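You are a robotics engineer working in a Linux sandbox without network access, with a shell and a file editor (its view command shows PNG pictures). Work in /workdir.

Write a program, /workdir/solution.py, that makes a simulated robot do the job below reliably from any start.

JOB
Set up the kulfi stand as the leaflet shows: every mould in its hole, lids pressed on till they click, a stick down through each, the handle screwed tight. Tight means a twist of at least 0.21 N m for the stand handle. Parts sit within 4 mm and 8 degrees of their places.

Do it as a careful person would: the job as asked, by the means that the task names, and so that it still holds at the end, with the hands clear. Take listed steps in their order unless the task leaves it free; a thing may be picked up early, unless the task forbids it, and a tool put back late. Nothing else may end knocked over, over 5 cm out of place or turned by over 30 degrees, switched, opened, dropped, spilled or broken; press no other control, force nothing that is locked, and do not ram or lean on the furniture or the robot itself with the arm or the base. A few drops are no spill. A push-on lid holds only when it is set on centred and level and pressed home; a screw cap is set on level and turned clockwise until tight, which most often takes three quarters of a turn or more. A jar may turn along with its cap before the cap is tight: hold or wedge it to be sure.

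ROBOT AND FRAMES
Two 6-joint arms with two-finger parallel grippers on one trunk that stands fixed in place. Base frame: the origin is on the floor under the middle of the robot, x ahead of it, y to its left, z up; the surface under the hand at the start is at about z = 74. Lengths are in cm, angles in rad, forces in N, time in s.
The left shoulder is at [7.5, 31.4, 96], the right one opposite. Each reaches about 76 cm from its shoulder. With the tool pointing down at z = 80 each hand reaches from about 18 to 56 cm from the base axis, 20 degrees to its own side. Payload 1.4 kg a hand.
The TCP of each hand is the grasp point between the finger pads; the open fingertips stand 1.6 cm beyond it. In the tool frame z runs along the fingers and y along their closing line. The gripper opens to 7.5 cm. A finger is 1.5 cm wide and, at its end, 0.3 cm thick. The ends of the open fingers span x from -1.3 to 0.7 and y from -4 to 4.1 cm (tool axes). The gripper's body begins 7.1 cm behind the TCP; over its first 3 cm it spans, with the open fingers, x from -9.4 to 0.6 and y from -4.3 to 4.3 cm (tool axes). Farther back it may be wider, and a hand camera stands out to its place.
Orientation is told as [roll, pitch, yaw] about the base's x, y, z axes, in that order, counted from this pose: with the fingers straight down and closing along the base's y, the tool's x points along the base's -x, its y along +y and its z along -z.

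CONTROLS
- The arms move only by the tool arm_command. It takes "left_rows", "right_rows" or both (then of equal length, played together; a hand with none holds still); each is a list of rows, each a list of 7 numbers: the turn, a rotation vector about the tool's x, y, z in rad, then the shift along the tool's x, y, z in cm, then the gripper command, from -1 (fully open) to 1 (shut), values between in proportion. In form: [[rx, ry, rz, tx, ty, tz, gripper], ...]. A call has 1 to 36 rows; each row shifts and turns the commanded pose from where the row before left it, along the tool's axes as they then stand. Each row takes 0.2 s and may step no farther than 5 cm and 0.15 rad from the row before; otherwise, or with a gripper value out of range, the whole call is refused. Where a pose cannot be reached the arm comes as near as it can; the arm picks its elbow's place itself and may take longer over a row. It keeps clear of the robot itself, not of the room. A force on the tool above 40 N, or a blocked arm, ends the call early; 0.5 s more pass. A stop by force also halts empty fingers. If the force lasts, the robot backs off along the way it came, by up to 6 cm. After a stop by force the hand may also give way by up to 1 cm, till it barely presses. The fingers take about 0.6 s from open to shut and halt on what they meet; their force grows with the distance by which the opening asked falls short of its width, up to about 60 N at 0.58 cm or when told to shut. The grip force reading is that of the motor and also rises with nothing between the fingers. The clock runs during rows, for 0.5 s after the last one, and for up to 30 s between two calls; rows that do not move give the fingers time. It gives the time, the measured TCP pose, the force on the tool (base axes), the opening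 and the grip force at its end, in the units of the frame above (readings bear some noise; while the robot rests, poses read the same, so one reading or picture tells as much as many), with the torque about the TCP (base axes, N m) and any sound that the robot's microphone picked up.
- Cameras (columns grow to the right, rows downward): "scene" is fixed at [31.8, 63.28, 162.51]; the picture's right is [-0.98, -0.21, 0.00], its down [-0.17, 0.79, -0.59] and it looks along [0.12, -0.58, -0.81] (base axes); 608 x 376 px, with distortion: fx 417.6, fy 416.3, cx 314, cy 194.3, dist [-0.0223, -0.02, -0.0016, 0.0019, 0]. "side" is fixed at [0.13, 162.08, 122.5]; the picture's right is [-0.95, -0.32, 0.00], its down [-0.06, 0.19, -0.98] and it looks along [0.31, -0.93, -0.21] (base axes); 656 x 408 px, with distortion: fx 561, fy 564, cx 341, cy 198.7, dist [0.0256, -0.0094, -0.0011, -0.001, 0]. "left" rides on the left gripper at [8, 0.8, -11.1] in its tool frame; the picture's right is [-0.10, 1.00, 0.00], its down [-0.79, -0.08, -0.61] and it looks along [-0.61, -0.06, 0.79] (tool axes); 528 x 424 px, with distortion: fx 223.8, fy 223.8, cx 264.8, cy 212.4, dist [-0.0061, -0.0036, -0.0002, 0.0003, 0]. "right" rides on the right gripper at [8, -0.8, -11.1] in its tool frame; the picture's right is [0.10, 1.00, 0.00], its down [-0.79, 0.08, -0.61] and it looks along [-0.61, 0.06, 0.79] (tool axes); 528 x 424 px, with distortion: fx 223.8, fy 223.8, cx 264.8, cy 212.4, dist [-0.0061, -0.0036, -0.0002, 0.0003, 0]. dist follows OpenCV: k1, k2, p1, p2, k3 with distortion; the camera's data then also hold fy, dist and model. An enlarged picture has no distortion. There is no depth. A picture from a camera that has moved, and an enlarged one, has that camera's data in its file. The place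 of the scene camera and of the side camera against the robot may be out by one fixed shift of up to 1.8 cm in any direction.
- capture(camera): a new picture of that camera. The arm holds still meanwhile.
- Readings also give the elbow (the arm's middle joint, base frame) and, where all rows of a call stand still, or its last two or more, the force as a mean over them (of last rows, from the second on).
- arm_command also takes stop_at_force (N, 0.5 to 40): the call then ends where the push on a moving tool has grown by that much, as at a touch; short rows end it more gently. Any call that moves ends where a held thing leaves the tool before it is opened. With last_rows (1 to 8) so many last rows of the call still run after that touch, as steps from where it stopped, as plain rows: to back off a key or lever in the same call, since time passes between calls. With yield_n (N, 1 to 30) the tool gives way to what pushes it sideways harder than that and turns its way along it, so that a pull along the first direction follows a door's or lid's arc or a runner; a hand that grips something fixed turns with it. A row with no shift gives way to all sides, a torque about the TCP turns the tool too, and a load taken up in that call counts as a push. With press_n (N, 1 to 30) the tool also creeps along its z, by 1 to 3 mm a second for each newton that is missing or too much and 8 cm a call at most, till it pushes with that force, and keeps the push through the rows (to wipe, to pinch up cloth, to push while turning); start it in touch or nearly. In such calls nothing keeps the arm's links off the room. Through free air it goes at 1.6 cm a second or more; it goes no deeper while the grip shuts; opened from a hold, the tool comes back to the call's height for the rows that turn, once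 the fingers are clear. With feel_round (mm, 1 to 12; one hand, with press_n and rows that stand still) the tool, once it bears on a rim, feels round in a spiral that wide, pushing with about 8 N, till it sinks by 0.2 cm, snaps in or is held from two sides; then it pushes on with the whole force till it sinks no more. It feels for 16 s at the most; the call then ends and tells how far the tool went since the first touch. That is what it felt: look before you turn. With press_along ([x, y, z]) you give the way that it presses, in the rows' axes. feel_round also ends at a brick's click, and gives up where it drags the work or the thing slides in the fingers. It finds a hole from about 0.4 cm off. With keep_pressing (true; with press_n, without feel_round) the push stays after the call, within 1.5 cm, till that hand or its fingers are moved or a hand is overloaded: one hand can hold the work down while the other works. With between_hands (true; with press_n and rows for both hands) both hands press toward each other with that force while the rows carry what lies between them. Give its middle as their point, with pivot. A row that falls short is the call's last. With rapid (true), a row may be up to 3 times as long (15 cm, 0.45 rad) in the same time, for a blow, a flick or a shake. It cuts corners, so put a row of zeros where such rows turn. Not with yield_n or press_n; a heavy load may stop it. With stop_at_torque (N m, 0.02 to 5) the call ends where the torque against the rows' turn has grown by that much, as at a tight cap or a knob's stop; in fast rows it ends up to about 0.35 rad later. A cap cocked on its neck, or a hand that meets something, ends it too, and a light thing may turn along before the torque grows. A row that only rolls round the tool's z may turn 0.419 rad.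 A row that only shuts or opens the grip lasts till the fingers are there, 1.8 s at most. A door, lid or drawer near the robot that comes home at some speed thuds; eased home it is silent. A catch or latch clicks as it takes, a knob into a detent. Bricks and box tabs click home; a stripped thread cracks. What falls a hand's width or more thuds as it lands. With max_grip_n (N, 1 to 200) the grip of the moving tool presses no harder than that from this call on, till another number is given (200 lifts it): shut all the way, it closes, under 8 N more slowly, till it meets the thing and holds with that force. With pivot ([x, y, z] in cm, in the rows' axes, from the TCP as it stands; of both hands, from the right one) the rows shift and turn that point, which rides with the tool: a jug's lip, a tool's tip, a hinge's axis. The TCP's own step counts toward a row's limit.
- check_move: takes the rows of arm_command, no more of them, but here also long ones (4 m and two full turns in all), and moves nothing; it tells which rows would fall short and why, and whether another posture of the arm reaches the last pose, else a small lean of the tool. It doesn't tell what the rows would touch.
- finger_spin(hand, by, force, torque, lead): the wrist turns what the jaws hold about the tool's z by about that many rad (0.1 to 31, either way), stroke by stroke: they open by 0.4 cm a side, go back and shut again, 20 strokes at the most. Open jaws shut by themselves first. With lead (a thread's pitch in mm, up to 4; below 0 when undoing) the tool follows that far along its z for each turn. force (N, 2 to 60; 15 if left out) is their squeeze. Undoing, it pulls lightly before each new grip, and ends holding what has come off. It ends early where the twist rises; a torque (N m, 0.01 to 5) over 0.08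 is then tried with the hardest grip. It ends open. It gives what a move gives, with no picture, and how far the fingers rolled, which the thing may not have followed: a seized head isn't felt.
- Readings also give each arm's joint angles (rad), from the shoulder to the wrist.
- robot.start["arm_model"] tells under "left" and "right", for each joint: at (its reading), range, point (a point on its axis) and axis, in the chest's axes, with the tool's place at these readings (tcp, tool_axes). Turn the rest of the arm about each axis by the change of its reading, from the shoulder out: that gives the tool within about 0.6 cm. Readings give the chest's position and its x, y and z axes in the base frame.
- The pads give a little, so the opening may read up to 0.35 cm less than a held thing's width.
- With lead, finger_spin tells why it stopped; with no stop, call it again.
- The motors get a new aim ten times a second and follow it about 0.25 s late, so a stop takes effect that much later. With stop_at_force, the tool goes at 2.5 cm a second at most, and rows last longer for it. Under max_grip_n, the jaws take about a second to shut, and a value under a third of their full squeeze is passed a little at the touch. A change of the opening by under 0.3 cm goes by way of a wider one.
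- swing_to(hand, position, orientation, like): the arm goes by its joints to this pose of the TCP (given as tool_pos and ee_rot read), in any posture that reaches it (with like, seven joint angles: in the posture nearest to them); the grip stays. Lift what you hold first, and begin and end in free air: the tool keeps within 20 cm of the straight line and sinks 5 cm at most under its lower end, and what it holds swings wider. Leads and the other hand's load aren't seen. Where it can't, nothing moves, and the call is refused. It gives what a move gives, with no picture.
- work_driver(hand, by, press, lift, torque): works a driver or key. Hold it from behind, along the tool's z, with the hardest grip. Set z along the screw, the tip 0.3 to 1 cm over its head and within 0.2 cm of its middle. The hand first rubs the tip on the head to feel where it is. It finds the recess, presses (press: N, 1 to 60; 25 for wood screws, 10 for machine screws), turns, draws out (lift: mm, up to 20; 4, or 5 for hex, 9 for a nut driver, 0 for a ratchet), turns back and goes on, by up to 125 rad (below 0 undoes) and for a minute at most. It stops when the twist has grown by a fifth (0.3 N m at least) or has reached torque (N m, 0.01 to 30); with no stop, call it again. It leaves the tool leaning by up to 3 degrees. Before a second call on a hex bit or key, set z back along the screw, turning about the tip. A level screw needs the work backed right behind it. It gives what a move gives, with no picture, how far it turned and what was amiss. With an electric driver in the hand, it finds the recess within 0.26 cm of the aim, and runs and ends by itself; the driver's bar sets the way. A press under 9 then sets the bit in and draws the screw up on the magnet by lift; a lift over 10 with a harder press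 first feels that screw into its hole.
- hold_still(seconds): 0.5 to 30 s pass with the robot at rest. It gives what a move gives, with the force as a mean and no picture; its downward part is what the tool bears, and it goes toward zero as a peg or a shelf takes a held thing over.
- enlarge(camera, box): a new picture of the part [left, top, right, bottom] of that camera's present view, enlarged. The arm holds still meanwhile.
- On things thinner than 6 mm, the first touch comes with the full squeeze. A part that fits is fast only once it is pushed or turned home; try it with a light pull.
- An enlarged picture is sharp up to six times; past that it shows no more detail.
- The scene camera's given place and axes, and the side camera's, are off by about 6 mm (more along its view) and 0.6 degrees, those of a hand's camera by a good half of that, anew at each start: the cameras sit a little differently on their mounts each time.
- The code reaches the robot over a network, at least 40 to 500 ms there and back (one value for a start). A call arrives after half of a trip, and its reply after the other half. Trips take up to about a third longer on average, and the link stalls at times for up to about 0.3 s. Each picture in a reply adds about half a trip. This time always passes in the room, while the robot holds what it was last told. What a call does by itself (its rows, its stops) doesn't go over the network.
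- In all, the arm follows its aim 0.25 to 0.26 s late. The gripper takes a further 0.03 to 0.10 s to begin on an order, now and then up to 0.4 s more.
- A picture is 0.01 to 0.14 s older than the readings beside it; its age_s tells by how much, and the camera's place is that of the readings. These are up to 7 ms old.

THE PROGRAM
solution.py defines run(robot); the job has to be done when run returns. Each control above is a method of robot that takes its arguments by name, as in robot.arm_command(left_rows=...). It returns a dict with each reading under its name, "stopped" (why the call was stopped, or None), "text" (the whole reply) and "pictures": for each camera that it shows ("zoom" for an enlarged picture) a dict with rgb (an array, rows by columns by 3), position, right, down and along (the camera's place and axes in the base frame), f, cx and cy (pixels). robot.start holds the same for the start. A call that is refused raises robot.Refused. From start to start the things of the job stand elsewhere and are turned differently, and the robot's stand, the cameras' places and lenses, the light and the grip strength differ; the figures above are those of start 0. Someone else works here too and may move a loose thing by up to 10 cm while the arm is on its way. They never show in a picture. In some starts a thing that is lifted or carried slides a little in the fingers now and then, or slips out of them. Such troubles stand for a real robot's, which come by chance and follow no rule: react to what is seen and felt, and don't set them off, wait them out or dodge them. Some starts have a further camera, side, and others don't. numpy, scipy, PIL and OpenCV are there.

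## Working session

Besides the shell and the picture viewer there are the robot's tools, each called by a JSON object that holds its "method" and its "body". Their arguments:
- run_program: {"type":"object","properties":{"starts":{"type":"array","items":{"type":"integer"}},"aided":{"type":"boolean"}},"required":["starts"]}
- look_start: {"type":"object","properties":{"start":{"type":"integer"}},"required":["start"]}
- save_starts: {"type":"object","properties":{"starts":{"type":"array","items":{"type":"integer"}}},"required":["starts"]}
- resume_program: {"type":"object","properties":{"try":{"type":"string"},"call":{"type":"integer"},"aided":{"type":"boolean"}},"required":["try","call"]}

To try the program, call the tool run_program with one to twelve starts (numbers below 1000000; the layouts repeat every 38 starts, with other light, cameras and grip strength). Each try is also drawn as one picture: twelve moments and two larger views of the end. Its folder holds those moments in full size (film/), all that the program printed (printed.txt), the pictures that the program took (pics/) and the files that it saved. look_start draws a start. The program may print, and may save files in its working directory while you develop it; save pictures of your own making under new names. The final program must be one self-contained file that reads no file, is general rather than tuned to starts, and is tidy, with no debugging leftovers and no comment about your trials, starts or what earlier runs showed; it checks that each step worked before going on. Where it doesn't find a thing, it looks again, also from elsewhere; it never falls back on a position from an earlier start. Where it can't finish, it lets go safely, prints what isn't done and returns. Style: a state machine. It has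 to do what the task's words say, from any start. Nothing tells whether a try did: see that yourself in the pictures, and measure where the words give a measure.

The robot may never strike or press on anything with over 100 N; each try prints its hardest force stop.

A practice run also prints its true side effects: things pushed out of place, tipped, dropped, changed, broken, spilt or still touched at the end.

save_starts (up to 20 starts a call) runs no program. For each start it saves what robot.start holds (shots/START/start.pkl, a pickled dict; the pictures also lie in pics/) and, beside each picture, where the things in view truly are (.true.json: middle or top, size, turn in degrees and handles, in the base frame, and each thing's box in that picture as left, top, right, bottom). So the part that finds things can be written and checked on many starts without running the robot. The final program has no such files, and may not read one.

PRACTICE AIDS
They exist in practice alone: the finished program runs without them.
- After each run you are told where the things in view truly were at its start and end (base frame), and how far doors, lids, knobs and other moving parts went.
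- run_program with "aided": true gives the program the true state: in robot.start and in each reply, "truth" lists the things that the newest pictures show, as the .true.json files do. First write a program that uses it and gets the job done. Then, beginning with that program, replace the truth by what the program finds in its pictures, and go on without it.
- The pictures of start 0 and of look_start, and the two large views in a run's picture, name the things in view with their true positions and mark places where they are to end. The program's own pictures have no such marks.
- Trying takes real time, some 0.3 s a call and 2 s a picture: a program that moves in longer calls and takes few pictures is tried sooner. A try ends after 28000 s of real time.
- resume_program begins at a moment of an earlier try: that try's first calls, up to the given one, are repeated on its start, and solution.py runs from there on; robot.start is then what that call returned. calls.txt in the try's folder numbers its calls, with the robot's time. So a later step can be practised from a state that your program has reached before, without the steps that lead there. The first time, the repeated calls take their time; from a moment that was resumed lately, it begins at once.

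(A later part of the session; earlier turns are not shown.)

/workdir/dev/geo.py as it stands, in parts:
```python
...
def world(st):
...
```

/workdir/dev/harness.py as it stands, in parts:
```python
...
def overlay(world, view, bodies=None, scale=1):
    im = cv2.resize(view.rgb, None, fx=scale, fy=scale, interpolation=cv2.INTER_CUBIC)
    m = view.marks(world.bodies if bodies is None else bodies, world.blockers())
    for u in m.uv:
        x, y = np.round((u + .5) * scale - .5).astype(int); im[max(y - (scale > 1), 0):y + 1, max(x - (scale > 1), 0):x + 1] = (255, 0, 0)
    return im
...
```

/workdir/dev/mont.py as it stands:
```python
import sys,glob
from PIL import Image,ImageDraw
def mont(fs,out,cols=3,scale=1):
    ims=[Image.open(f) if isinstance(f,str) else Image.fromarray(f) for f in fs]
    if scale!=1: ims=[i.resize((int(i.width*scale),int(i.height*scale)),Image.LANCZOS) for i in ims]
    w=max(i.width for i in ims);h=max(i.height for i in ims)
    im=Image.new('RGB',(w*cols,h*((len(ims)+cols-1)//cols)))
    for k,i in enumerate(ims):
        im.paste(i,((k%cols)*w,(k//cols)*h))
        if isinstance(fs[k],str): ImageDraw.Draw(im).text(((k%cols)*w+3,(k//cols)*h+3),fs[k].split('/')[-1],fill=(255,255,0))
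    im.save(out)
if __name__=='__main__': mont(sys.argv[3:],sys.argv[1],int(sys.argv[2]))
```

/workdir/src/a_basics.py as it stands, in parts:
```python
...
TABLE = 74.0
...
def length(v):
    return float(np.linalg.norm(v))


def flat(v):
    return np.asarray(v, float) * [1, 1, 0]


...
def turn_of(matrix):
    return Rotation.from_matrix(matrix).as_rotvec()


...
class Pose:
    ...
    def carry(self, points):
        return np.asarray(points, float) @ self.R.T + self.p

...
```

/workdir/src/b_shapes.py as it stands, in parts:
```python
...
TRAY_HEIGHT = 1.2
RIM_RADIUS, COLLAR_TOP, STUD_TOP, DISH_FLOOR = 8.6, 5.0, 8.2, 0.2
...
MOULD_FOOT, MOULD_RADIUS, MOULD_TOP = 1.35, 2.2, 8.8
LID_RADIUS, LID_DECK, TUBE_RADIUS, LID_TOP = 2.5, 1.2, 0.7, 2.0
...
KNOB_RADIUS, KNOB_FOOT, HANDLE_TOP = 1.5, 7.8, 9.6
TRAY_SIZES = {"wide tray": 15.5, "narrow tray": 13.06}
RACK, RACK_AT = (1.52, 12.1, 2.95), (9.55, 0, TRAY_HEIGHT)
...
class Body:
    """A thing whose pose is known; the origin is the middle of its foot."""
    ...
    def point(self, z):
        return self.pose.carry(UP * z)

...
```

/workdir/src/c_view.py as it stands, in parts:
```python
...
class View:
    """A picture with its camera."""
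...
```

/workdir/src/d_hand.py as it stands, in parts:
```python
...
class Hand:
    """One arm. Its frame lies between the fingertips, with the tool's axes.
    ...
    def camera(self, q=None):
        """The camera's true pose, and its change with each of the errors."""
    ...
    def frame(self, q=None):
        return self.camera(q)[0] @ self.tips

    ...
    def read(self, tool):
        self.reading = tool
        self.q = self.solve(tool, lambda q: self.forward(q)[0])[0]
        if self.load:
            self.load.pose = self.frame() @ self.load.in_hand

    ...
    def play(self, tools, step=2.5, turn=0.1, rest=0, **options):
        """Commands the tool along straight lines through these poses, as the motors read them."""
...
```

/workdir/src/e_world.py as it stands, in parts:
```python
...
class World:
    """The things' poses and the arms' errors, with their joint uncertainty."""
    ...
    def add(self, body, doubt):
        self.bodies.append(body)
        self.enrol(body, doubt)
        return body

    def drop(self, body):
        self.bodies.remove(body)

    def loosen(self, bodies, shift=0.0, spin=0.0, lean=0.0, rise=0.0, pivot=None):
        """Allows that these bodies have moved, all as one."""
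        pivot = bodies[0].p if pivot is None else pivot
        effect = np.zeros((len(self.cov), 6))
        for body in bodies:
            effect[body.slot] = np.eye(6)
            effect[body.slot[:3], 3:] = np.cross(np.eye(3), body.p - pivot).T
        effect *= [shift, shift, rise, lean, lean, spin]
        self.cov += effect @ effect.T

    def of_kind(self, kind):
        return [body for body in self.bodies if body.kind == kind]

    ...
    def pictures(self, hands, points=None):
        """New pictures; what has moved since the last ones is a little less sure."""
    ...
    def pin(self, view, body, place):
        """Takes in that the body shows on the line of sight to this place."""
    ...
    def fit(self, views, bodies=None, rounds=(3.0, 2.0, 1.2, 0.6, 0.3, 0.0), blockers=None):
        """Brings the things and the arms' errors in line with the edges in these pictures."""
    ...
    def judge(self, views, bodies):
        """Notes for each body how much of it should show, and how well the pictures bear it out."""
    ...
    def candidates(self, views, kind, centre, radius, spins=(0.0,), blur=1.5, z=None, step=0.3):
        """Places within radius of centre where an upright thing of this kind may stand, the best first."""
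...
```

{"method": "run_program", "body": {"starts": [0,5,12,21,30]}}

```text
start 0: the program ran to its end; ended at 20 s after 18 calls; force stops 0; side effects: none; picture: runs/010_start0/film.png
truly, at the start (base frame, cm): kulfi stand middle [52.1, 5.3, 78.1], turned -90.0 degrees; holder plate middle [54.7, -27.7, 76.0], turned -78.0 degrees; kulfi mould middle [36.2, 39.6, 79.6], turned -89.0 degrees; kulfi mould middle [36.5, 31.5, 79.6], turned -89.0 degrees; kulfi mould middle [36.7, 23.3, 79.6], turned -89.0 degrees; kulfi mould middle [44.7, 39.9, 79.6], turned -89.0 degrees; kulfi mould middle [45.0, 31.7, 79.6], turned -89.0 degrees; kulfi mould middle [45.2, 23.5, 79.6], turned -89.0 degrees; bamboo stick middle [54.0, 42.1, 81.7], turned -89.0 degrees; bamboo stick middle [54.5, 37.9, 81.7], turned -89.0 degrees; bamboo stick middle [54.4, 33.9, 81.7], turned -89.0 degrees; bamboo stick middle [54.5, 29.9, 81.7], turned -89.0 degrees; bamboo stick middle [54.4, 25.9, 81.7], turned -89.0 degrees; bamboo stick middle [54.5, 22.1, 81.7], turned -89.0 degrees; mould lid middle [37.7, -9.5, 76.2], turned -92.0 degrees; mould lid middle [37.5, -17.3, 76.2], turned -92.0 degrees
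truly, at the end (base frame, cm): kulfi stand middle [52.1, 5.3, 78.1], turned -90.0 degrees; holder plate middle [54.7, -27.7, 76.0], turned -78.0 degrees; kulfi mould middle [36.2, 39.6, 79.6], turned -89.0 degrees; kulfi mould middle [36.5, 31.5, 79.6], turned -89.0 degrees; kulfi mould middle [36.7, 23.3, 79.6], turned -89.0 degrees; kulfi mould middle [44.7, 39.9, 79.6], turned -89.0 degrees; kulfi mould middle [45.0, 31.7, 79.6], turned -89.0 degrees; kulfi mould middle [45.2, 23.5, 79.6], turned -89.0 degrees; bamboo stick middle [54.0, 42.1, 81.7], turned -89.0 degrees; bamboo stick middle [54.5, 37.9, 81.7], turned -89.0 degrees; bamboo stick middle [54.4, 33.9, 81.7], turned -89.0 degrees; bamboo stick middle [54.5, 29.9, 81.7], turned -89.0 degrees; bamboo stick middle [54.4, 25.9, 81.7], turned -89.0 degrees; bamboo stick middle [54.5, 22.1, 81.7], turned -89.0 degrees; mould lid middle [37.7, -9.5, 76.2], turned -92.0 degrees; mould lid middle [37.5, -17.3, 76.2], turned -92.0 degrees

start 5: the program ran to its end; ended at 21 s after 18 calls; force stops 0; side effects: none; picture: runs/010_start5/film.png
truly, at the start (base frame, cm): kulfi stand middle [47.2, 7.3, 78.1], turned -84.0 degrees; holder plate middle [51.8, -27.6, 76.0], turned -78.0 degrees; kulfi mould middle [34.9, 40.7, 79.6], turned -92.0 degrees; kulfi mould middle [34.6, 32.5, 79.6], turned -92.0 degrees; kulfi mould middle [34.2, 24.3, 79.6], turned -92.0 degrees; kulfi mould middle [43.4, 40.3, 79.6], turned -92.0 degrees; kulfi mould middle [43.1, 32.1, 79.6], turned -92.0 degrees; kulfi mould middle [42.7, 23.9, 79.6], turned -92.0 degrees; bamboo stick middle [52.8, 41.9, 81.7], turned -92.0 degrees; bamboo stick middle [52.9, 37.7, 81.7], turned -92.0 degrees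; bamboo stick middle [52.7, 33.7, 81.7], turned -92.0 degrees; bamboo stick middle [52.5, 29.7, 81.7], turned -92.0 degrees; bamboo stick middle [52.1, 25.7, 81.7], turned -92.0 degrees; bamboo stick middle [52.0, 21.9, 81.7], turned -92.0 degrees; mould lid middle [35.0, -9.2, 76.2], turned -92.0 degrees; mould lid middle [34.7, -17.0, 76.2], turned -92.0 degrees
truly, at the end (base frame, cm): kulfi stand middle [47.2, 7.3, 78.1], turned -84.0 degrees; holder plate middle [51.8, -27.6, 76.0], turned -78.0 degrees; kulfi mould middle [34.9, 40.7, 79.6], turned -92.0 degrees; kulfi mould middle [34.6, 32.5, 79.6], turned -92.0 degrees; kulfi mould middle [34.2, 24.3, 79.6], turned -92.0 degrees; kulfi mould middle [43.4, 40.3, 79.6], turned -92.0 degrees; kulfi mould middle [43.1, 32.1, 79.6], turned -92.0 degrees; kulfi mould middle [42.7, 23.9, 79.6], turned -92.0 degrees; bamboo stick middle [52.8, 41.9, 81.7], turned -92.0 degrees; bamboo stick middle [52.9, 37.7, 81.7], turned -92.0 degrees; bamboo stick middle [52.7, 33.7, 81.7], turned -92.0 degrees; bamboo stick middle [52.5, 29.7, 81.7], turned -92.0 degrees; bamboo stick middle [52.1, 25.7, 81.7], turned -92.0 degrees; bamboo stick middle [52.0, 21.9, 81.7], turned -92.0 degrees; mould lid middle [35.0, -9.2, 76.2], turned -92.0 degrees; mould lid middle [34.7, -17.0, 76.2], turned -92.0 degrees

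start 12: the program ran to its end; ended at 21 s after 18 calls; force stops 0; side effects: none; picture: runs/010_start12/film.png
truly, at the start (base frame, cm): kulfi stand middle [52.2, 4.2, 78.1], turned -90.0 degrees; holder plate middle [52.5, -28.9, 76.0], turned -75.0 degrees; kulfi mould middle [36.5, 40.2, 79.6], turned -90.0 degrees; kulfi mould middle [36.5, 32.0, 79.6], turned -90.0 degrees; kulfi mould middle [36.5, 23.8, 79.6], turned -90.0 degrees; kulfi mould middle [45.0, 40.2, 79.6], turned -90.0 degrees; kulfi mould middle [45.0, 32.0, 79.6], turned -90.0 degrees; kulfi mould middle [45.0, 23.8, 79.6], turned -90.0 degrees; bamboo stick middle [54.3, 42.2, 81.7], turned -90.0 degrees; bamboo stick middle [54.7, 38.0, 81.7], turned -90.0 degrees; bamboo stick middle [54.5, 34.0, 81.7], turned -90.0 degrees; bamboo stick middle [54.5, 30.0, 81.7], turned -90.0 degrees; bamboo stick middle [54.3, 26.0, 81.7], turned -90.0 degrees; bamboo stick middle [54.3, 22.2, 81.7], turned -90.0 degrees; mould lid middle [34.6, -11.6, 76.2], turned -89.0 degrees; mould lid middle [34.7, -19.4, 76.2], turned -89.0 degrees
truly, at the end (base frame, cm): kulfi stand middle [52.2, 4.2, 78.1], turned -90.0 degrees; holder plate middle [52.5, -28.9, 76.0], turned -75.0 degrees; kulfi mould middle [36.5, 40.2, 79.6], turned -90.0 degrees; kulfi mould middle [36.5, 32.0, 79.6], turned -90.0 degrees; kulfi mould middle [36.5, 23.8, 79.6], turned -90.0 degrees; kulfi mould middle [45.0, 40.2, 79.6], turned -90.0 degrees; kulfi mould middle [45.0, 32.0, 79.6], turned -90.0 degrees; kulfi mould middle [45.0, 23.8, 79.6], turned -90.0 degrees; bamboo stick middle [54.3, 42.2, 81.7], turned -90.0 degrees; bamboo stick middle [54.7, 38.0, 81.7], turned -90.0 degrees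; bamboo stick middle [54.5, 34.0, 81.7], turned -90.0 degrees; bamboo stick middle [54.5, 30.0, 81.7], turned -90.0 degrees; bamboo stick middle [54.3, 26.0, 81.7], turned -90.0 degrees; bamboo stick middle [54.3, 22.2, 81.7], turned -90.0 degrees; mould lid middle [34.6, -11.6, 76.2], turned -89.0 degrees; mould lid middle [34.7, -19.4, 76.2], turned -89.0 degrees

start 21: the program ran to its end; ended at 24 s after 18 calls; force stops 0; side effects: none; picture: runs/010_start21/film.png
truly, at the start (base frame, cm): kulfi stand middle [49.1, 7.0, 78.1], turned -82.0 degrees; holder plate middle [50.3, -28.6, 76.0], turned -75.0 degrees; kulfi mould middle [36.0, 41.1, 79.6], turned -93.0 degrees; kulfi mould middle [35.5, 33.0, 79.6], turned -93.0 degrees; kulfi mould middle [35.0, 24.8, 79.6], turned -93.0 degrees; kulfi mould middle [44.5, 40.7, 79.6], turned -93.0 degrees; kulfi mould middle [44.0, 32.5, 79.6], turned -93.0 degrees; kulfi mould middle [43.5, 24.3, 79.6], turned -93.0 degrees; bamboo stick middle [53.9, 42.1, 81.7], turned -93.0 degrees; bamboo stick middle [54.0, 37.9, 81.7], turned -93.0 degrees; bamboo stick middle [53.6, 33.9, 81.7], turned -93.0 degrees; bamboo stick middle [53.4, 29.9, 81.7], turned -93.0 degrees; bamboo stick middle [53.0, 25.9, 81.7], turned -93.0 degrees; bamboo stick middle [52.7, 22.1, 81.7], turned -93.0 degrees; mould lid middle [32.4, -11.3, 76.2], turned -89.0 degrees; mould lid middle [32.6, -19.1, 76.2], turned -89.0 degrees
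truly, at the end (base frame, cm): kulfi stand middle [49.1, 7.0, 78.1], turned -82.0 degrees; holder plate middle [50.3, -28.6, 76.0], turned -75.0 degrees; kulfi mould middle [36.0, 41.1, 79.6], turned -93.0 degrees; kulfi mould middle [35.5, 33.0, 79.6], turned -93.0 degrees; kulfi mould middle [35.0, 24.8, 79.6], turned -93.0 degrees; kulfi mould middle [44.5, 40.7, 79.6], turned -93.0 degrees; kulfi mould middle [44.0, 32.5, 79.6], turned -93.0 degrees; kulfi mould middle [43.5, 24.3, 79.6], turned -93.0 degrees; bamboo stick middle [53.9, 42.1, 81.7], turned -93.0 degrees; bamboo stick middle [54.0, 37.9, 81.7], turned -93.0 degrees; bamboo stick middle [53.6, 33.9, 81.7], turned -93.0 degrees; bamboo stick middle [53.4, 29.9, 81.7], turned -93.0 degrees; bamboo stick middle [53.0, 25.9, 81.7], turned -93.0 degrees; bamboo stick middle [52.7, 22.1, 81.7], turned -93.0 degrees; mould lid middle [32.4, -11.3, 76.2], turned -89.0 degrees; mould lid middle [32.6, -19.1, 76.2], turned -89.0 degrees

start 30: the program ran to its end; ended at 21 s after 18 calls; force stops 0; side effects: none; picture: runs/010_start30/film.png
truly, at the start (base frame, cm): kulfi stand middle [49.4, 5.7, 78.1], turned -94.0 degrees; holder plate middle [54.2, -27.2, 76.0], turned -73.0 degrees; kulfi mould middle [36.7, 40.0, 79.6], turned -91.0 degrees; kulfi mould middle [36.6, 31.8, 79.6], turned -91.0 degrees; kulfi mould middle [36.5, 23.6, 79.6], turned -91.0 degrees; kulfi mould middle [45.2, 39.8, 79.6], turned -91.0 degrees; kulfi mould middle [45.1, 31.6, 79.6], turned -91.0 degrees; kulfi mould middle [45.0, 23.4, 79.6], turned -91.0 degrees; bamboo stick middle [54.5, 41.7, 81.7], turned -91.0 degrees; bamboo stick middle [54.8, 37.5, 81.7], turned -91.0 degrees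; bamboo stick middle [54.6, 33.5, 81.7], turned -91.0 degrees; bamboo stick middle [54.5, 29.5, 81.7], turned -91.0 degrees; bamboo stick middle [54.3, 25.5, 81.7], turned -91.0 degrees; bamboo stick middle [54.2, 21.7, 81.7], turned -91.0 degrees; mould lid middle [35.7, -10.5, 76.2], turned -87.0 degrees; mould lid middle [36.2, -18.3, 76.2], turned -87.0 degrees
truly, at the end (base frame, cm): kulfi stand middle [49.4, 5.7, 78.1], turned -94.0 degrees; holder plate middle [54.2, -27.2, 76.0], turned -73.0 degrees; kulfi mould middle [36.7, 40.0, 79.6], turned -91.0 degrees; kulfi mould middle [36.6, 31.8, 79.6], turned -91.0 degrees; kulfi mould middle [36.5, 23.6, 79.6], turned -91.0 degrees; kulfi mould middle [45.2, 39.8, 79.6], turned -91.0 degrees; kulfi mould middle [45.1, 31.6, 79.6], turned -91.0 degrees; kulfi mould middle [45.0, 23.4, 79.6], turned -91.0 degrees; bamboo stick middle [54.5, 41.7, 81.7], turned -91.0 degrees; bamboo stick middle [54.8, 37.5, 81.7], turned -91.0 degrees; bamboo stick middle [54.6, 33.5, 81.7], turned -91.0 degrees; bamboo stick middle [54.5, 29.5, 81.7], turned -91.0 degrees; bamboo stick middle [54.3, 25.5, 81.7], turned -91.0 degrees; bamboo stick middle [54.2, 21.7, 81.7], turned -91.0 degrees; mould lid middle [35.7, -10.5, 76.2], turned -87.0 degrees; mould lid middle [36.2, -18.3, 76.2], turned -87.0 degrees
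```

```bash
cd /workdir; ls runs/010_start0/pics/*.png; python dev/mont.py pics/a.png 4 $(ls runs/010_start0/pics/*.png | grep -v 000_) $(ls runs/010_start21/pics/*.png | grep -v 000_)
```

```text
runs/010_start0/pics/000_left.png
runs/010_start0/pics/000_right.png
runs/010_start0/pics/000_scene.png
runs/010_start0/pics/000_side.png
runs/010_start0/pics/002_right.png
runs/010_start0/pics/004_right.png
runs/010_start0/pics/007_right.png
runs/010_start0/pics/009_right.png
runs/010_start0/pics/013_left.png
runs/010_start0/pics/015_left.png
runs/010_start0/pics/017_left.png
runs/010_start0/pics/020_left.png
```

View /workdir/pics/a.png

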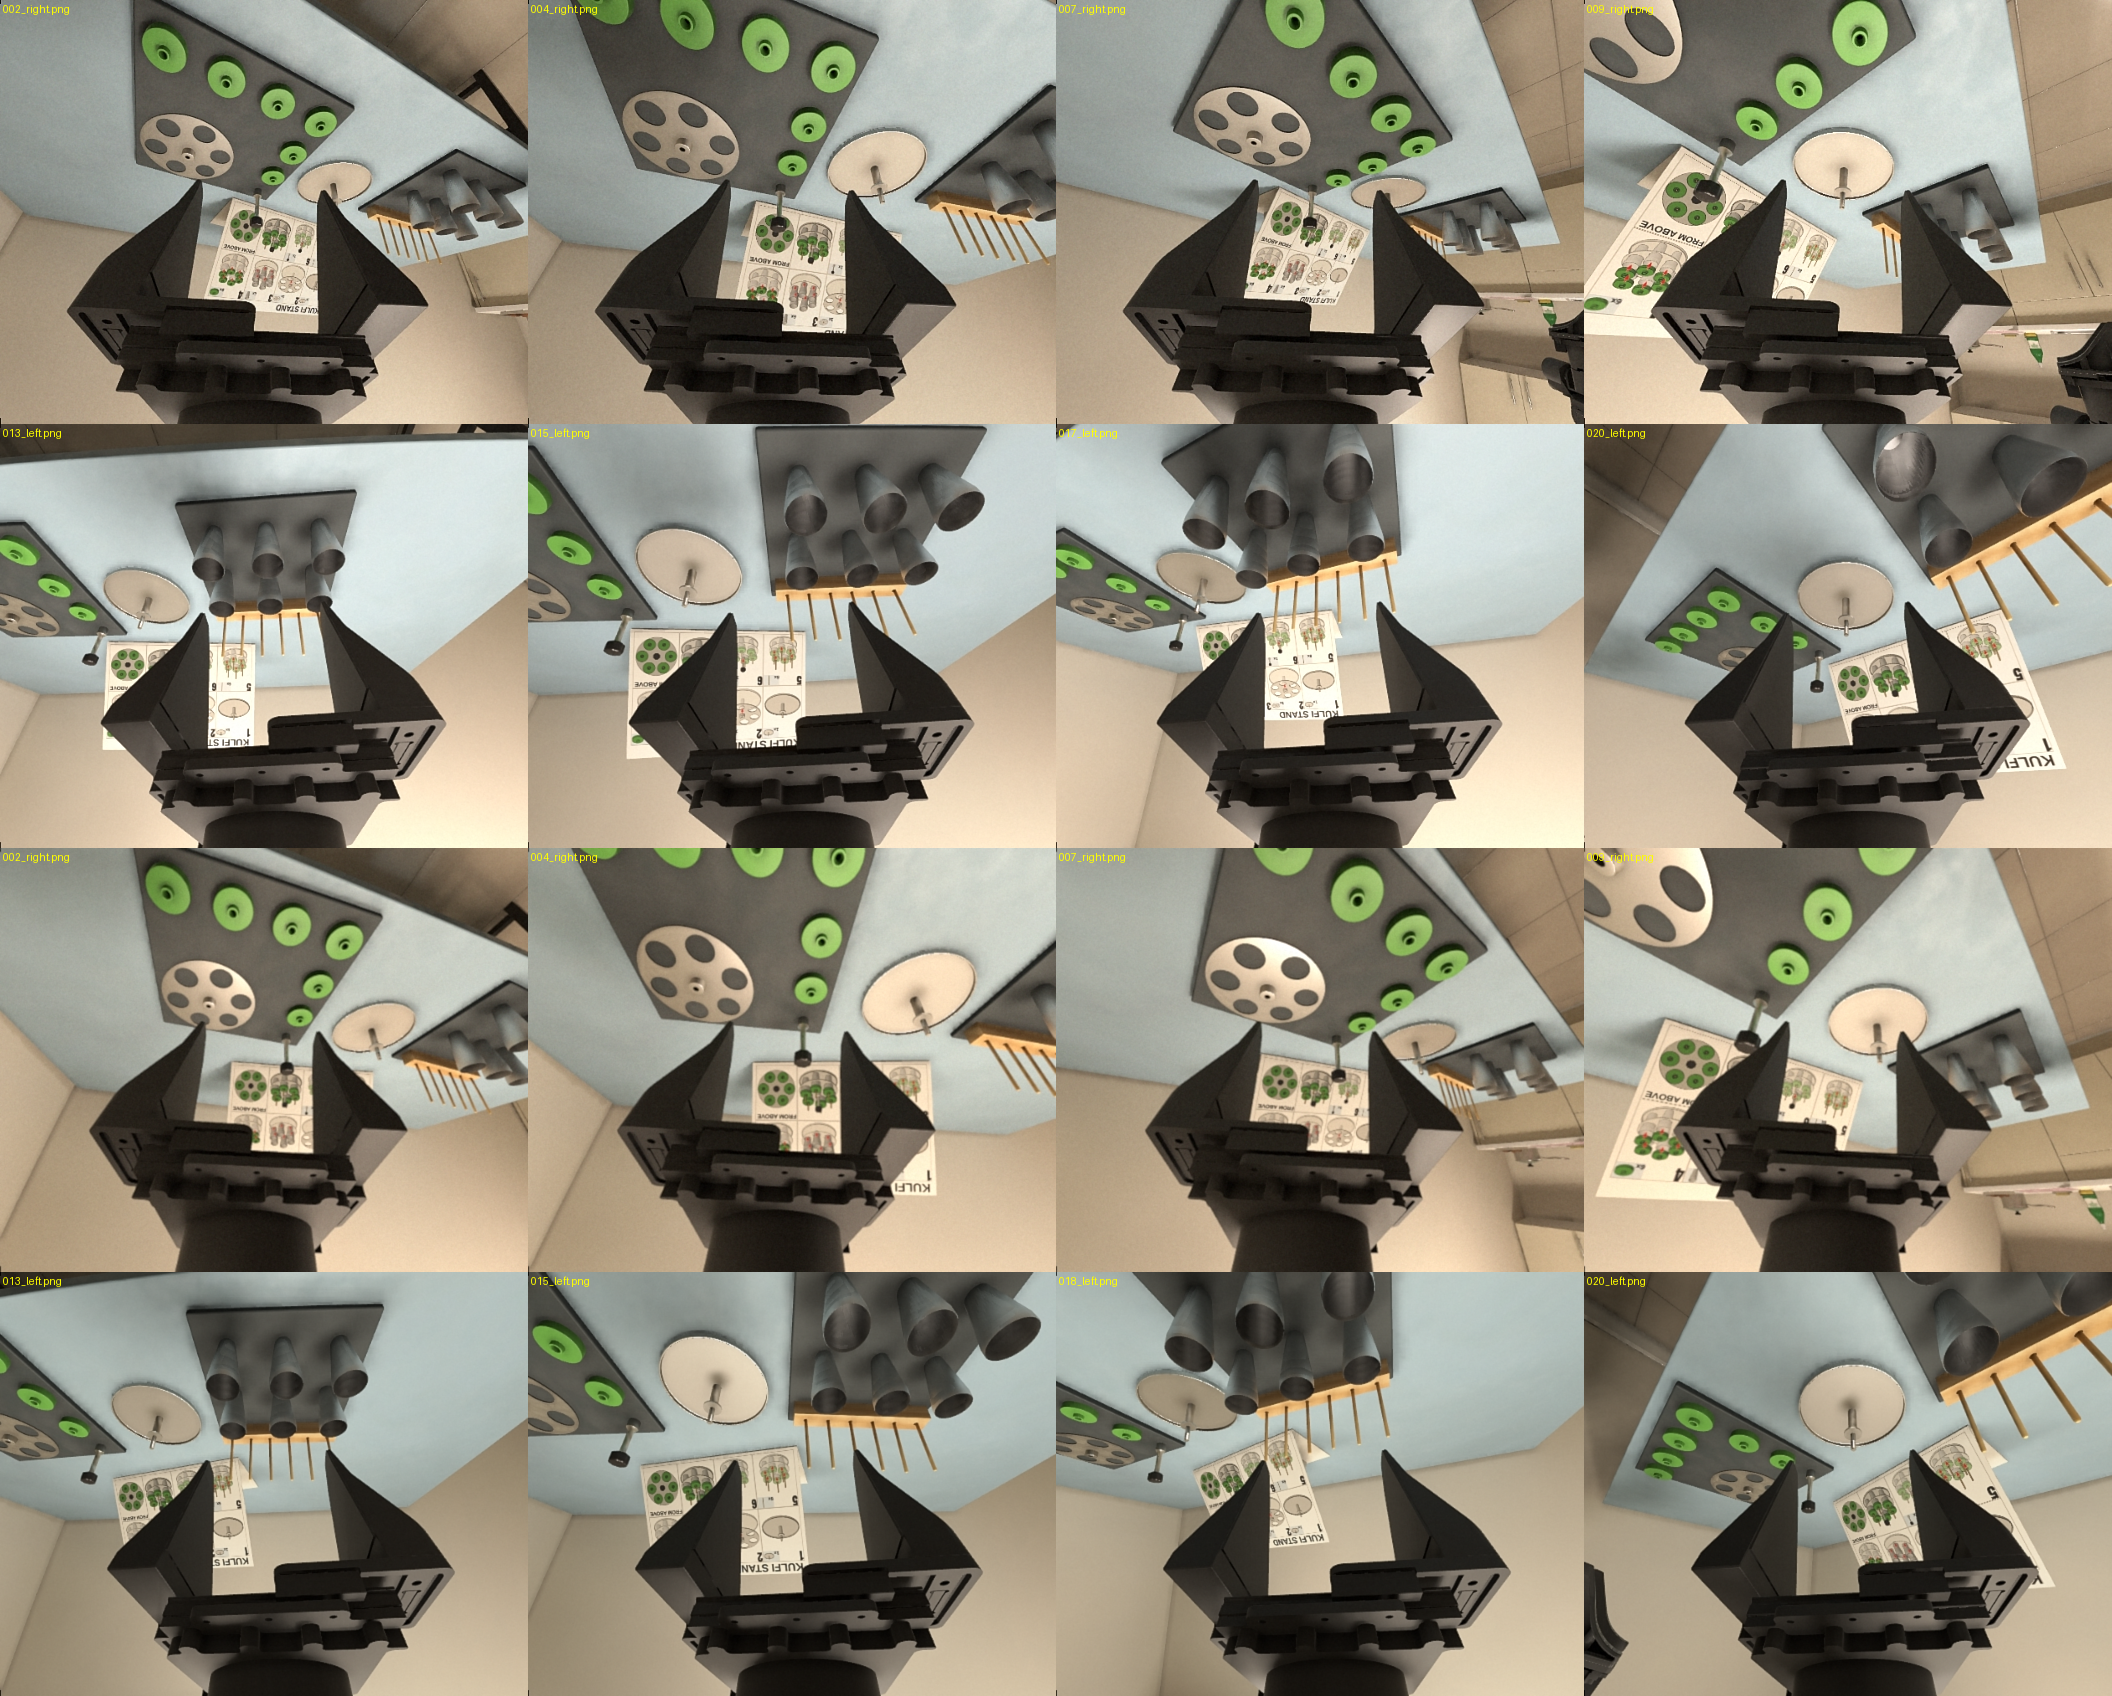

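```bash
cd /workdir; python - <<'E'
p='src/e_world.py'; s=open(p).read()
s=s.replace('''    def loosen(self''','''    def snapshot(self):
        return (self.cov.copy(), [hand.errors.copy() for hand in self.hands],
                [(body, body.pose, body.in_hand) for body in self.bodies])

    def restore(self, snapshot):
        cov, errors, bodies = snapshot
        self.cov, self.bodies = cov.copy(), [body for body, _, _ in bodies]
        for body, pose, in_hand in bodies:
            body.pose, body.in_hand = pose, in_hand
        for hand, error in zip(self.hands, errors):
            hand.errors = error.copy()
            hand.read(hand.reading)

    def loosen(self''')
s=s.replace('''    def drop(self, body):
        self.bodies.remove(body)

''','')
open(p,'w').write(s)
E
cat > src/f_eyes.py <<'E'
# ---------------------------------------------------------------- finding things

Traits = namedtuple("Traits", "count radius spins")
TRAITS = {
    "wide tray": Traits(1, 0.0, np.radians([-12, -6, 0, 6, 12])),
    "narrow tray": Traits(1, 0.0, np.radians([-12, -6, 0, 6, 12])),
    "stand": Traits(1, RIM_RADIUS, [0.0]),
    "plate": Traits(1, RIM_RADIUS, np.radians(np.arange(0, 60, 10))),
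    "mould": Traits(6, MOULD_RADIUS, [0.0]),
    "lid": Traits(6, LID_RADIUS, [0.0]),
    "stick": Traits(6, 1.5, [0.0]),
    "handle": Traits(1, KNOB_RADIUS, [0.0]),
}
SEEN = 0.45


def doubt_of(kind, shift):
    lean = 0.025 if kind == "stick" else 0.002
    return [shift, shift, 0.03, lean, lean, 0.08]


def occupied(world, kind, place, but=None):
    return any(body is not but and not body.holder and body.kind not in TRAY_SIZES
               and length(flat(body.p - place)) < TRAITS[kind].radius + TRAITS[body.kind].radius - 0.8
               for body in world.bodies)


def discover(world, view, kind, centre, radius, z=None):
    """Adds the things of a kind that this picture shows and that are not known yet."""
    traits = TRAITS[kind]
    if len(world.of_kind(kind)) == traits.count:
        return
    coarse = {"blur": 4.0, "step": 0.8} if kind in TRAY_SIZES else {}
    for score, pose in world.candidates([view], kind, centre, radius, traits.spins, z=z, **coarse)[:12]:
        if score < 0.3 or len(world.of_kind(kind)) == traits.count:
            break
        if traits.radius and occupied(world, kind, pose.p):
            continue
        before = world.snapshot()
        body = world.add(Body(kind, pose), doubt_of(kind, 20.0))
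        world.pin(view, body, pose.p)
        world.fit([view], [body])
        log('   try', kind, round(score,2), pose.p, '->', body.p, round(body.support,2), round(body.shown))
        if body.support < SEEN:
            world.restore(before)


def measure_jaws(world, hand, views):
    """Finds where the fingertips truly are against the hand's camera."""
    brightest = np.maximum.reduce([view.rgb for view in views])
    view = View({**hand.robot.start["pictures"][hand.side], "rgb": brightest}, hand)
    before = world.snapshot()
    jaws = world.add(Body("open jaws", hand.frame()), [0.3] * 3 + [0.006] * 3)
    jaws.holder, jaws.in_hand = hand, Pose()
    world.fit([view], [jaws], rounds=(3.0, 2.0, 1.2, 0.8, 0.5, 0.3, 0.0, 0.0), blockers=[])
    hand.tips = hand.tips @ jaws.in_hand
    log('jaws', hand.side, jaws.in_hand.p, np.degrees(turn_of(jaws.in_hand.R)), jaws.support)
    world.restore(before)
    return view, jaws
E
cat > dev/replay.py <<'E'
import sys,glob,pickle,time,os
import numpy as np
from PIL import Image
def load_calls(d):
    f=open(d+'/calls.pkl','rb'); C=[]
    while True:
        try: C.append(pickle.load(f))
        except EOFError: break
    pics=sorted([p for p in glob.glob(d+'/pics/*.png') if not os.path.basename(p).startswith('000_')],key=lambda p:int(os.path.basename(p).split('_')[0])); i=0
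    for name,k,r in C[1:]:
        for c,p in r.get('pictures',{}).items():
            p['file']=pics[i] if i<len(pics) else None; i+=1
    return C
def with_rgb(r):
    for p in r.get('pictures',{}).values():
        if 'rgb' not in p: p['rgb']=np.array(Image.open(p['file']).convert('RGB'))
    return r
class Loose:
    """replays by pictures"""
    class Refused(Exception): pass
    def __init__(s,d): s.C=load_calls(d); s.start=s.C[0][2]; s.i=1
    def nxt(s):
        j=s.i
        while j<len(s.C) and s.C[j][0] not in('capture','enlarge'): j+=1
        return j
    def arm_command(s,**k):
        j=s.nxt()-1
        while s.C[j][0] in('capture','enlarge'): j-=1
        return s.C[j][2]
    def capture(s,**k):
        j=s.nxt(); s.i=j+1; return with_rgb(s.C[j][2])
    enlarge=capture
def source(*extra):
    return ''.join(open(f).read() for f in sorted(glob.glob('/workdir/src/[a-z]_*.py')))+''.join('\n'+open('/workdir/dev/'+e).read() for e in extra)
E
cat > dev/t2.py <<'E'
import sys,json; sys.path.insert(0,'/workdir/dev')
from replay import *
from mont import mont
exec(source('harness.py'))
V=len(sys.argv)>2
def log(*a):
    if V or not str(a[0]).startswith(' '): print(*a)
s=int(sys.argv[1]); robot=Loose(f'/workdir/runs/010_start{s}')
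R, L = Hand(robot, 'right'), Hand(robot, 'left'); R.partner, L.partner = L, R
W=World([R,L]); out=[]; t0=time.time()
for h,tk,c,kinds in ((R,'wide tray',(47,-21,0),('plate','lid','handle')),(L,'narrow tray',(44,31,0),('mould','stick'))):
    views=[h.lens]
    for i in range(4):
        h.play([h.command],rest=1); h.travelled=99
        v,=W.pictures([h]); views.append(v)
        if i==0: discover(W,v,tk,np.array(c,float),10,TABLE)
        else: W.fit([v])
        tray=W.of_kind(tk)[0]
        if i==0 and h is L:
            st=W.of_kind('stand')[0]; sc,pose=W.candidates([v],'stand',st.p,6,z=TABLE)[0]; log('pin',sc,pose.p,st.p); W.pin(v,st,pose.p); W.fit([v],[b for b in W.bodies if b is not tray])
        discover(W,v,'stand',np.array([50,6,0.]),14,TABLE)
        for k in kinds:
            if k=='stick': discover(W,v,k,tray.pose.carry(RACK_AT),12)
            else: discover(W,v,k,tray.p,21 if h is R else 15)
        W.judge([v],W.bodies)
        log(h.side,i,round(time.time()-t0),' '.join('%s:%.2f'%(b.kind[:2],b.support) for b in W.bodies if b.shown>5))
        out.append(overlay(W,v,None,1))
    measure_jaws(W,h,views)
T=json.load(open(f'/workdir/shots/{s}/pics/000_scene.true.json'))['things']
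E=[]
for t in T:
    k={'kulfi stand':'stand','holder plate':'plate','kulfi mould':'mould','bamboo stick':'stick','mould lid':'lid'}[t['name']]
    P=np.array([b.point(t['size'][2]/2) for b in W.of_kind(k)]).reshape(-1,3); d=P-t['centre']
    E.append(d[np.linalg.norm(d,axis=1).argmin()] if len(d) else [9,9,9])
E=np.array(E); print('mean',E.mean(0),'max dev',np.abs(E-E.mean(0)).max(0),{k:len(W.of_kind(k)) for k in TRAITS})
for h in (R,L): print(np.degrees(h.errors[:9]),h.errors[9:12],np.degrees(h.errors[12:14]),h.errors[14:17])
mont(out,f'/workdir/pics/s{s}.png',4,.8)
E
export OMP_NUM_THREADS=1; cd dev; python t2.py 0 v
```

```text
   try wide tray 0.89 [ 48.6 -23.4  74. ] -> [ 49.17 -23.33  74.  ] 0.92 76
   try stand 0.71 [53.9  3.6 74. ] -> [53.91  3.13 74.  ] 0.75 15
   try plate 0.92 [ 54.55 -29.65  75.2 ] -> [ 54.6  -29.66  75.2 ] 0.94 116
   try lid 0.92 [ 36.53 -33.79  75.2 ] -> [ 36.54 -33.75  75.2 ] 0.9 42
   try lid 0.91 [ 37.43 -25.99  75.2 ] -> [ 37.23 -26.01  75.2 ] 0.9 39
   try lid 0.91 [ 38.03 -18.19  75.2 ] -> [ 37.91 -18.26  75.2 ] 0.89 36
   try lid 0.87 [ 38.63 -10.39  75.2 ] -> [ 38.61 -10.51  75.2 ] 0.86 34
   try lid 0.81 [ 46.73 -11.29  75.2 ] -> [ 46.6 -11.2  75.2] 0.83 30
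   try lid 0.77 [ 54.53 -11.89  75.2 ] -> [ 54.59 -11.93  75.2 ] 0.78 28
   try handle 0.72 [ 61.06 -13.11  75.2 ] -> [ 61.22 -13.06  75.2 ] 0.76 16
right 0 4 wi:0.93 st:0.75 pl:0.94 li:0.90 li:0.90 li:0.89 li:0.86 li:0.83 li:0.78 ha:0.76
right 1 4 wi:0.93 st:0.73 pl:0.95 li:0.92 li:0.94 li:0.92 li:0.90 li:0.89 li:0.86 ha:0.72
right 2 4 wi:0.90 st:0.96 pl:0.95 li:0.96 li:0.87 li:0.84 li:0.78 li:0.76 li:0.74 ha:0.59
right 3 4 wi:0.97 st:0.75 pl:0.99 li:0.95 li:0.90 li:0.87 ha:0.64
jaws right [ 0.23 -0.23 -0.48] [0.05 0.31 0.01] 0.8875782075919282
   try narrow tray 0.69 [51.2 29.4 74. ] -> [51.97 28.84 74.  ] 0.44 53
   try narrow tray 0.46 [52. 35. 74.] -> [53.43 35.1  74.  ] 0.26 50
   try narrow tray 0.41 [54.4 35.  74. ] -> [59.85 35.82 74.  ] 0.37 46
   try narrow tray 0.38 [48.  32.6 74. ] -> [45.62 32.32 74.  ] 0.29 57
   try narrow tray 0.36 [36.8 31.8 74. ] -> [33.33 31.59 74.  ] 0.29 58
   try narrow tray 0.34 [48.  30.2 74. ] -> [46.63 30.14 74.  ] 0.08 57Traceback (most recent call last):
  File "/workdir/dev/t2.py", line 18, in <module>
    tray=W.of_kind(tk)[0]
         ~~~~~~~~~~~~~^^^
IndexError: list index out of range
```

```bash
cd /workdir/dev; export OMP_NUM_THREADS=1; cat > t3.py <<'E'
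import sys,json; sys.path.insert(0,'/workdir/dev')
from replay import *
from mont import mont
exec(source('harness.py'))
out=[]
for s in (0,5,12,21,30):
    robot=Loose(f'/workdir/runs/010_start{s}')
    R, L = Hand(robot, 'right'), Hand(robot, 'left'); R.partner, L.partner = L, R
    W=World([R,L])
    for i in range(4): robot.capture()
    L.play([L.command],rest=1); v,=W.pictures([L])
    sn=W.snapshot(); res=[]
    for j4 in (-.07,-.035,0,.035,.07):
        W.restore(sn); L.errors[3]=j4
        sc,pose=W.candidates([v],'narrow tray',np.array([44,31,0.]),8,np.radians([-8,-4,0,4,8]),blur=3.,step=.8,z=TABLE)[0]
        b=W.add(Body('narrow tray',pose),doubt_of('x',20)); W.pin(v,b,pose.p); W.fit([v],[b])
        print(s,j4,round(sc,2),pose.p,b.p,round(b.support,2),np.degrees(L.errors[3]).round(1)); res.append((b.support,overlay(W,v,None,2)[0:560,250:850]))
    out.append(max(res,key=lambda r:r[0])[1])
mont(out,'/workdir/pics/a.png',3,.8)
E
python t3.py
```

```text
0 -0.07 0.35 [52.  30.2 74. ] [51.5  30.52 74.  ] 0.26 -3.7
0 -0.035 0.57 [54.4 29.4 74. ] [53.8  29.05 74.  ] 0.44 -1.5
0 0 0.64 [51.2 29.4 74. ] [52.15 28.75 74.  ] 0.45 -0.3
0 0.035 0.64 [48.  31.8 74. ] [45.09 31.6  74.  ] 0.4 3.5
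0 0.07 0.74 [43.2 31.  74. ] [42.09 31.31 74.  ] 0.72 5.0
5 -0.07 0.61 [50.4 30.2 74. ] [50.93 31.28 74.  ] 0.55 -4.2
5 -0.035 0.64 [47.2 31.  74. ] [45.39 30.83 74.  ] 0.57 -1.5
5 0 0.81 [43.2 31.  74. ] [43.44 32.35 74.  ] 0.75 -0.3
5 0.035 0.84 [40.8 31.  74. ] [43.19 32.32 74.  ] 0.75 0.1
5 0.07 0.82 [38.4 31.  74. ] [41.56 32.24 74.  ] 0.72 1.7
12 -0.07 0.6 [53.6 34.2 74. ] [54.77 34.49 74.  ] 0.42 -4.7
12 -0.035 0.62 [50.4 32.6 74. ] [47.65 32.33 74.  ] 0.41 -0.3
12 0 0.77 [45.6 31.8 74. ] [45.06 33.16 74.  ] 0.73 0.6
12 0.035 0.84 [43.2 31.8 74. ] [44.84 33.14 74.  ] 0.73 1.1
12 0.07 0.84 [40.8 31.8 74. ] [43.56 33.01 74.  ] 0.73 2.4
21 -0.07 0.63 [48.8 34.2 74. ] [46.22 33.4  74.  ] 0.58 -2.9
21 -0.035 0.73 [44.8 34.2 74. ] [44.86 33.31 74.  ] 0.76 -1.5
21 0 0.8 [43.2 34.2 74. ] [44.8  33.34 74.  ] 0.76 -1.2
21 0.035 0.79 [40.  34.2 74. ] [42.07 33.46 74.  ] 0.72 1.2
21 0.07 0.74 [36.8 34.2 74. ] [38.09 33.43 74.  ] 0.57 3.4
30 -0.07 0.57 [56.  29.4 74. ] [55.04 29.83 74.  ] 0.49 -3.2
30 -0.035 0.63 [52.8 30.2 74. ] [53.79 31.   74.  ] 0.55 -2.6
30 0 0.64 [49.6 31.8 74. ] [46.62 31.65 74.  ] 0.39 1.7
30 0.035 0.77 [44.8 31.8 74. ] [44.46 31.8  74.  ] 0.76 2.2
30 0.07 0.84 [42.4 31.8 74. ] [44.26 31.88 74.  ] 0.76 2.6
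```

View /workdir/pics/a.png

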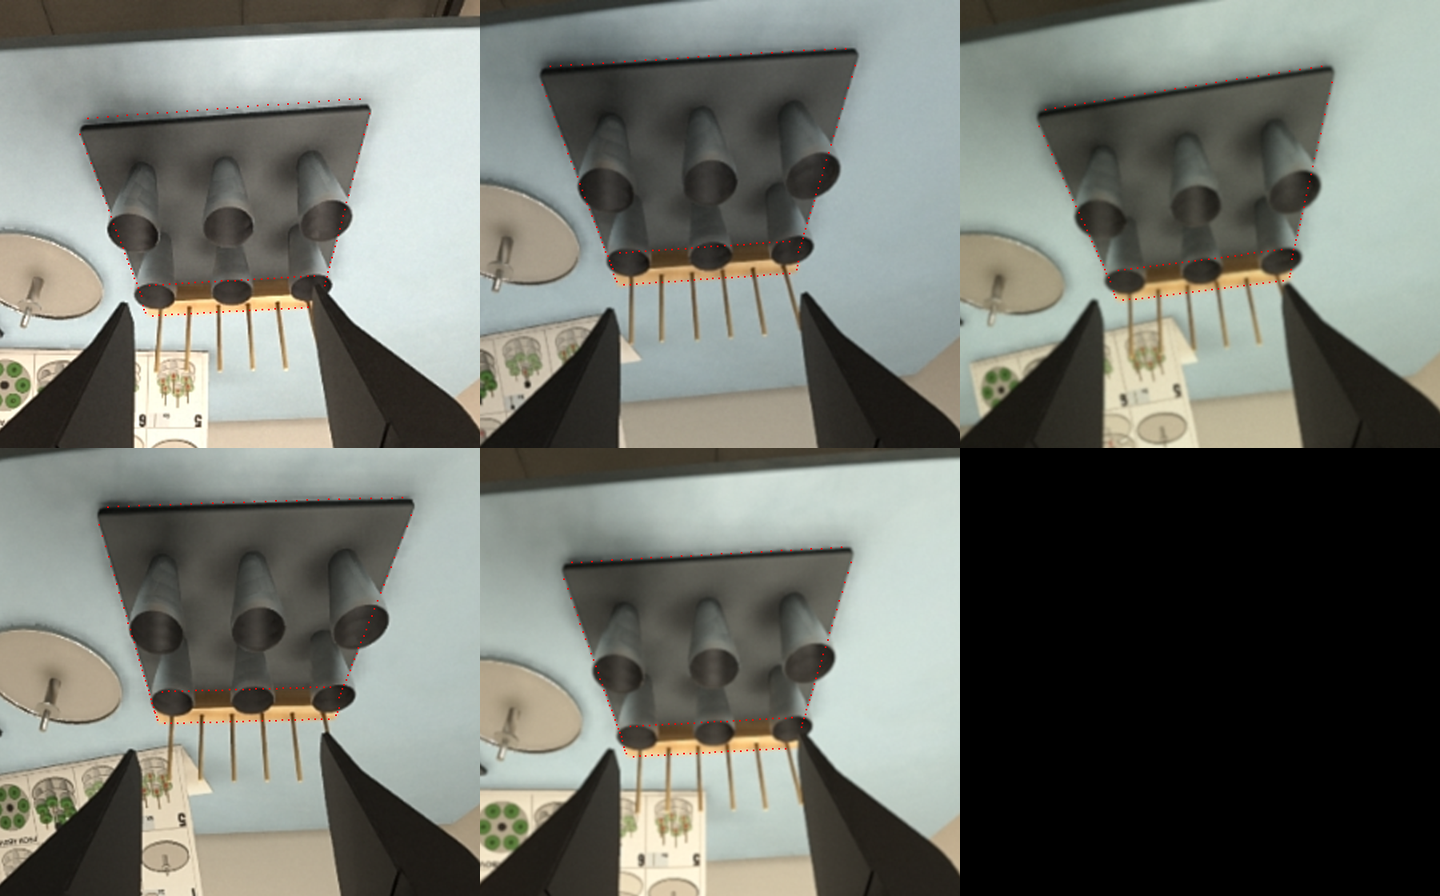

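```bash
cd /workdir; python - <<'E'
p='src/f_eyes.py'; s=open(p).read()
s=s.replace('''def measure_jaws(''','''def recognise(world, view, body, radius):
    """Ties an arm's picture to a known thing that shows within radius of where it should."""
    for score, pose in world.candidates([view], body.kind, body.p, radius, z=body.p[2])[:1]:
        log('   recognise', body.kind, round(score,2), pose.p, body.p)
        if score > 0.3 and length(pose.p - body.p) < radius + 1:
            world.pin(view, body, pose.p)


def measure_jaws(''')
open(p,'w').write(s)
p='dev/t2.py'; s=open(p).read()
a=s.index("        if i==0: discover"); b=s.index("        W.judge([v]")
s=s[:a]+'''        if i==0 and h is L:
            st=W.of_kind('stand')[0]; recognise(W,v,st,9)
            for b in sorted(W.of_kind('lid'),key=lambda b:length(b.p-st.p)): recognise(W,v,b,2.5)
        if W.bodies: W.fit([v])
        c=np.array(c,float)
        if h is R:
            discover(W,v,'lid',c,24,TABLE+TRAY_HEIGHT); discover(W,v,'plate',c,20,TABLE+TRAY_HEIGHT); discover(W,v,tk,c,10,TABLE)
            discover(W,v,'stand',np.array([50,6,0.]),14,TABLE); discover(W,v,'handle',c,26)
        else:
            discover(W,v,tk,c,10,TABLE)
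            for tray in W.of_kind(tk):
                discover(W,v,'mould',tray.p,15); discover(W,v,'stick',tray.pose.carry(RACK_AT),12)
'''+s[b:]
open(p,'w').write(s)
E
cd dev; export OMP_NUM_THREADS=1; python t2.py 0 v | tail -n +17
```

```text
   recognise lid 0.75 [52.44 -9.31 75.2 ] [53.34 -9.91 75.2 ]
   recognise lid 0.78 [45.37 -9.75 75.2 ] [45.37 -9.75 75.2 ]
   recognise lid 0.81 [37.36 -9.51 75.2 ] [37.36 -9.51 75.2 ]
   try narrow tray 0.83 [44.  31.8 74. ] -> [44.17 31.93 74.  ] 0.73 56
   try mould 0.65 [44.17 23.53 75.2 ] -> [44.28 23.6  75.2 ] 0.71 33
   try mould 0.62 [35.47 31.63 75.2 ] -> [35.58 31.59 75.2 ] 0.66 39
   try mould 0.61 [35.77 23.23 75.2 ] -> [35.77 23.38 75.2 ] 0.68 39
   try mould 0.57 [35.47 40.03 75.2 ] -> [35.35 39.91 75.2 ] 0.65 39
   try mould 0.54 [43.87 31.93 75.2 ] -> [44.09 31.91 75.2 ] 0.72 30
   try mould 0.54 [43.57 40.03 75.2 ] -> [43.91 40.14 75.2 ] 0.62 29
   try stick 0.77 [54.04 38.22 75.2 ] -> [53.97 38.27 75.2 ] 0.72 24
   try stick 0.74 [54.34 30.12 75.2 ] -> [54.03 30.17 75.2 ] 0.71 24
   try stick 0.71 [54.34 34.32 75.2 ] -> [54.   34.27 75.2 ] 0.72 24
   try stick 0.69 [58.24 25.62 75.2 ] -> [58.33 25.55 75.2 ] 0.69 26
   try stick 0.66 [60.94 25.32 74.  ] -> [60.95 25.36 74.  ] 0.79 10
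   try stick 0.62 [53.14 26.22 75.2 ] -> [53.21 26.22 75.2 ] 0.63 24
left 0 5 li:0.84 li:0.80 li:0.71 pl:0.75 wi:0.96 st:0.68 ha:0.53 na:0.93 mo:0.76 mo:0.66 mo:0.68 mo:0.65 mo:0.72 mo:0.62 st:0.72 st:0.71 st:0.72 st:0.49 st:0.63
left 1 5 li:0.91 li:0.88 li:0.82 pl:0.93 wi:0.96 st:0.81 ha:0.69 na:0.94 mo:0.78 mo:0.65 mo:0.66 mo:0.77 mo:0.72 mo:0.72 st:0.71 st:0.81 st:-0.10 st:-0.25 st:0.71
left 2 5 li:0.64 li:0.71 li:0.73 li:0.63 pl:0.67 wi:0.96 st:0.47 ha:0.56 na:0.93 mo:0.71 mo:0.66 mo:0.80 mo:0.71 mo:0.71 mo:0.77 st:0.77 st:0.72 st:0.78 st:0.03 st:0.04 st:0.73
left 3 6 li:0.61 li:0.66 li:0.81 li:0.85 li:0.78 li:0.93 pl:0.71 wi:0.93 st:0.70 ha:0.50 na:0.94 mo:0.70 mo:0.68 mo:0.68 st:-0.00 st:0.77 st:0.69 st:-0.03 st:-0.04 st:0.74
jaws left [ 0.25 -0.14 -0.2 ] [ 0.31  0.22 -0.11] 0.8898524547619128
mean [-1.03  0.14 -0.  ] max dev [0.59 4.07 0.02] {'wide tray': 1, 'narrow tray': 1, 'stand': 1, 'plate': 1, 'mould': 6, 'lid': 6, 'stick': 6, 'handle': 1}
[-0.19 -0.24  0.16 -0.   -2.14 -2.87 -0.47 -0.36 -0.04] [-0.64 -0.11 -0.2 ] [ 0.11 -0.6 ] [-0.13  0.2   0.06]
[-0.28  0.13  0.07  4.25 -0.32  0.61 -0.26 -0.08  0.02] [ 0.69  0.09 -0.17] [ 0.45 -0.52] [-0.06  0.19  0.16]
```

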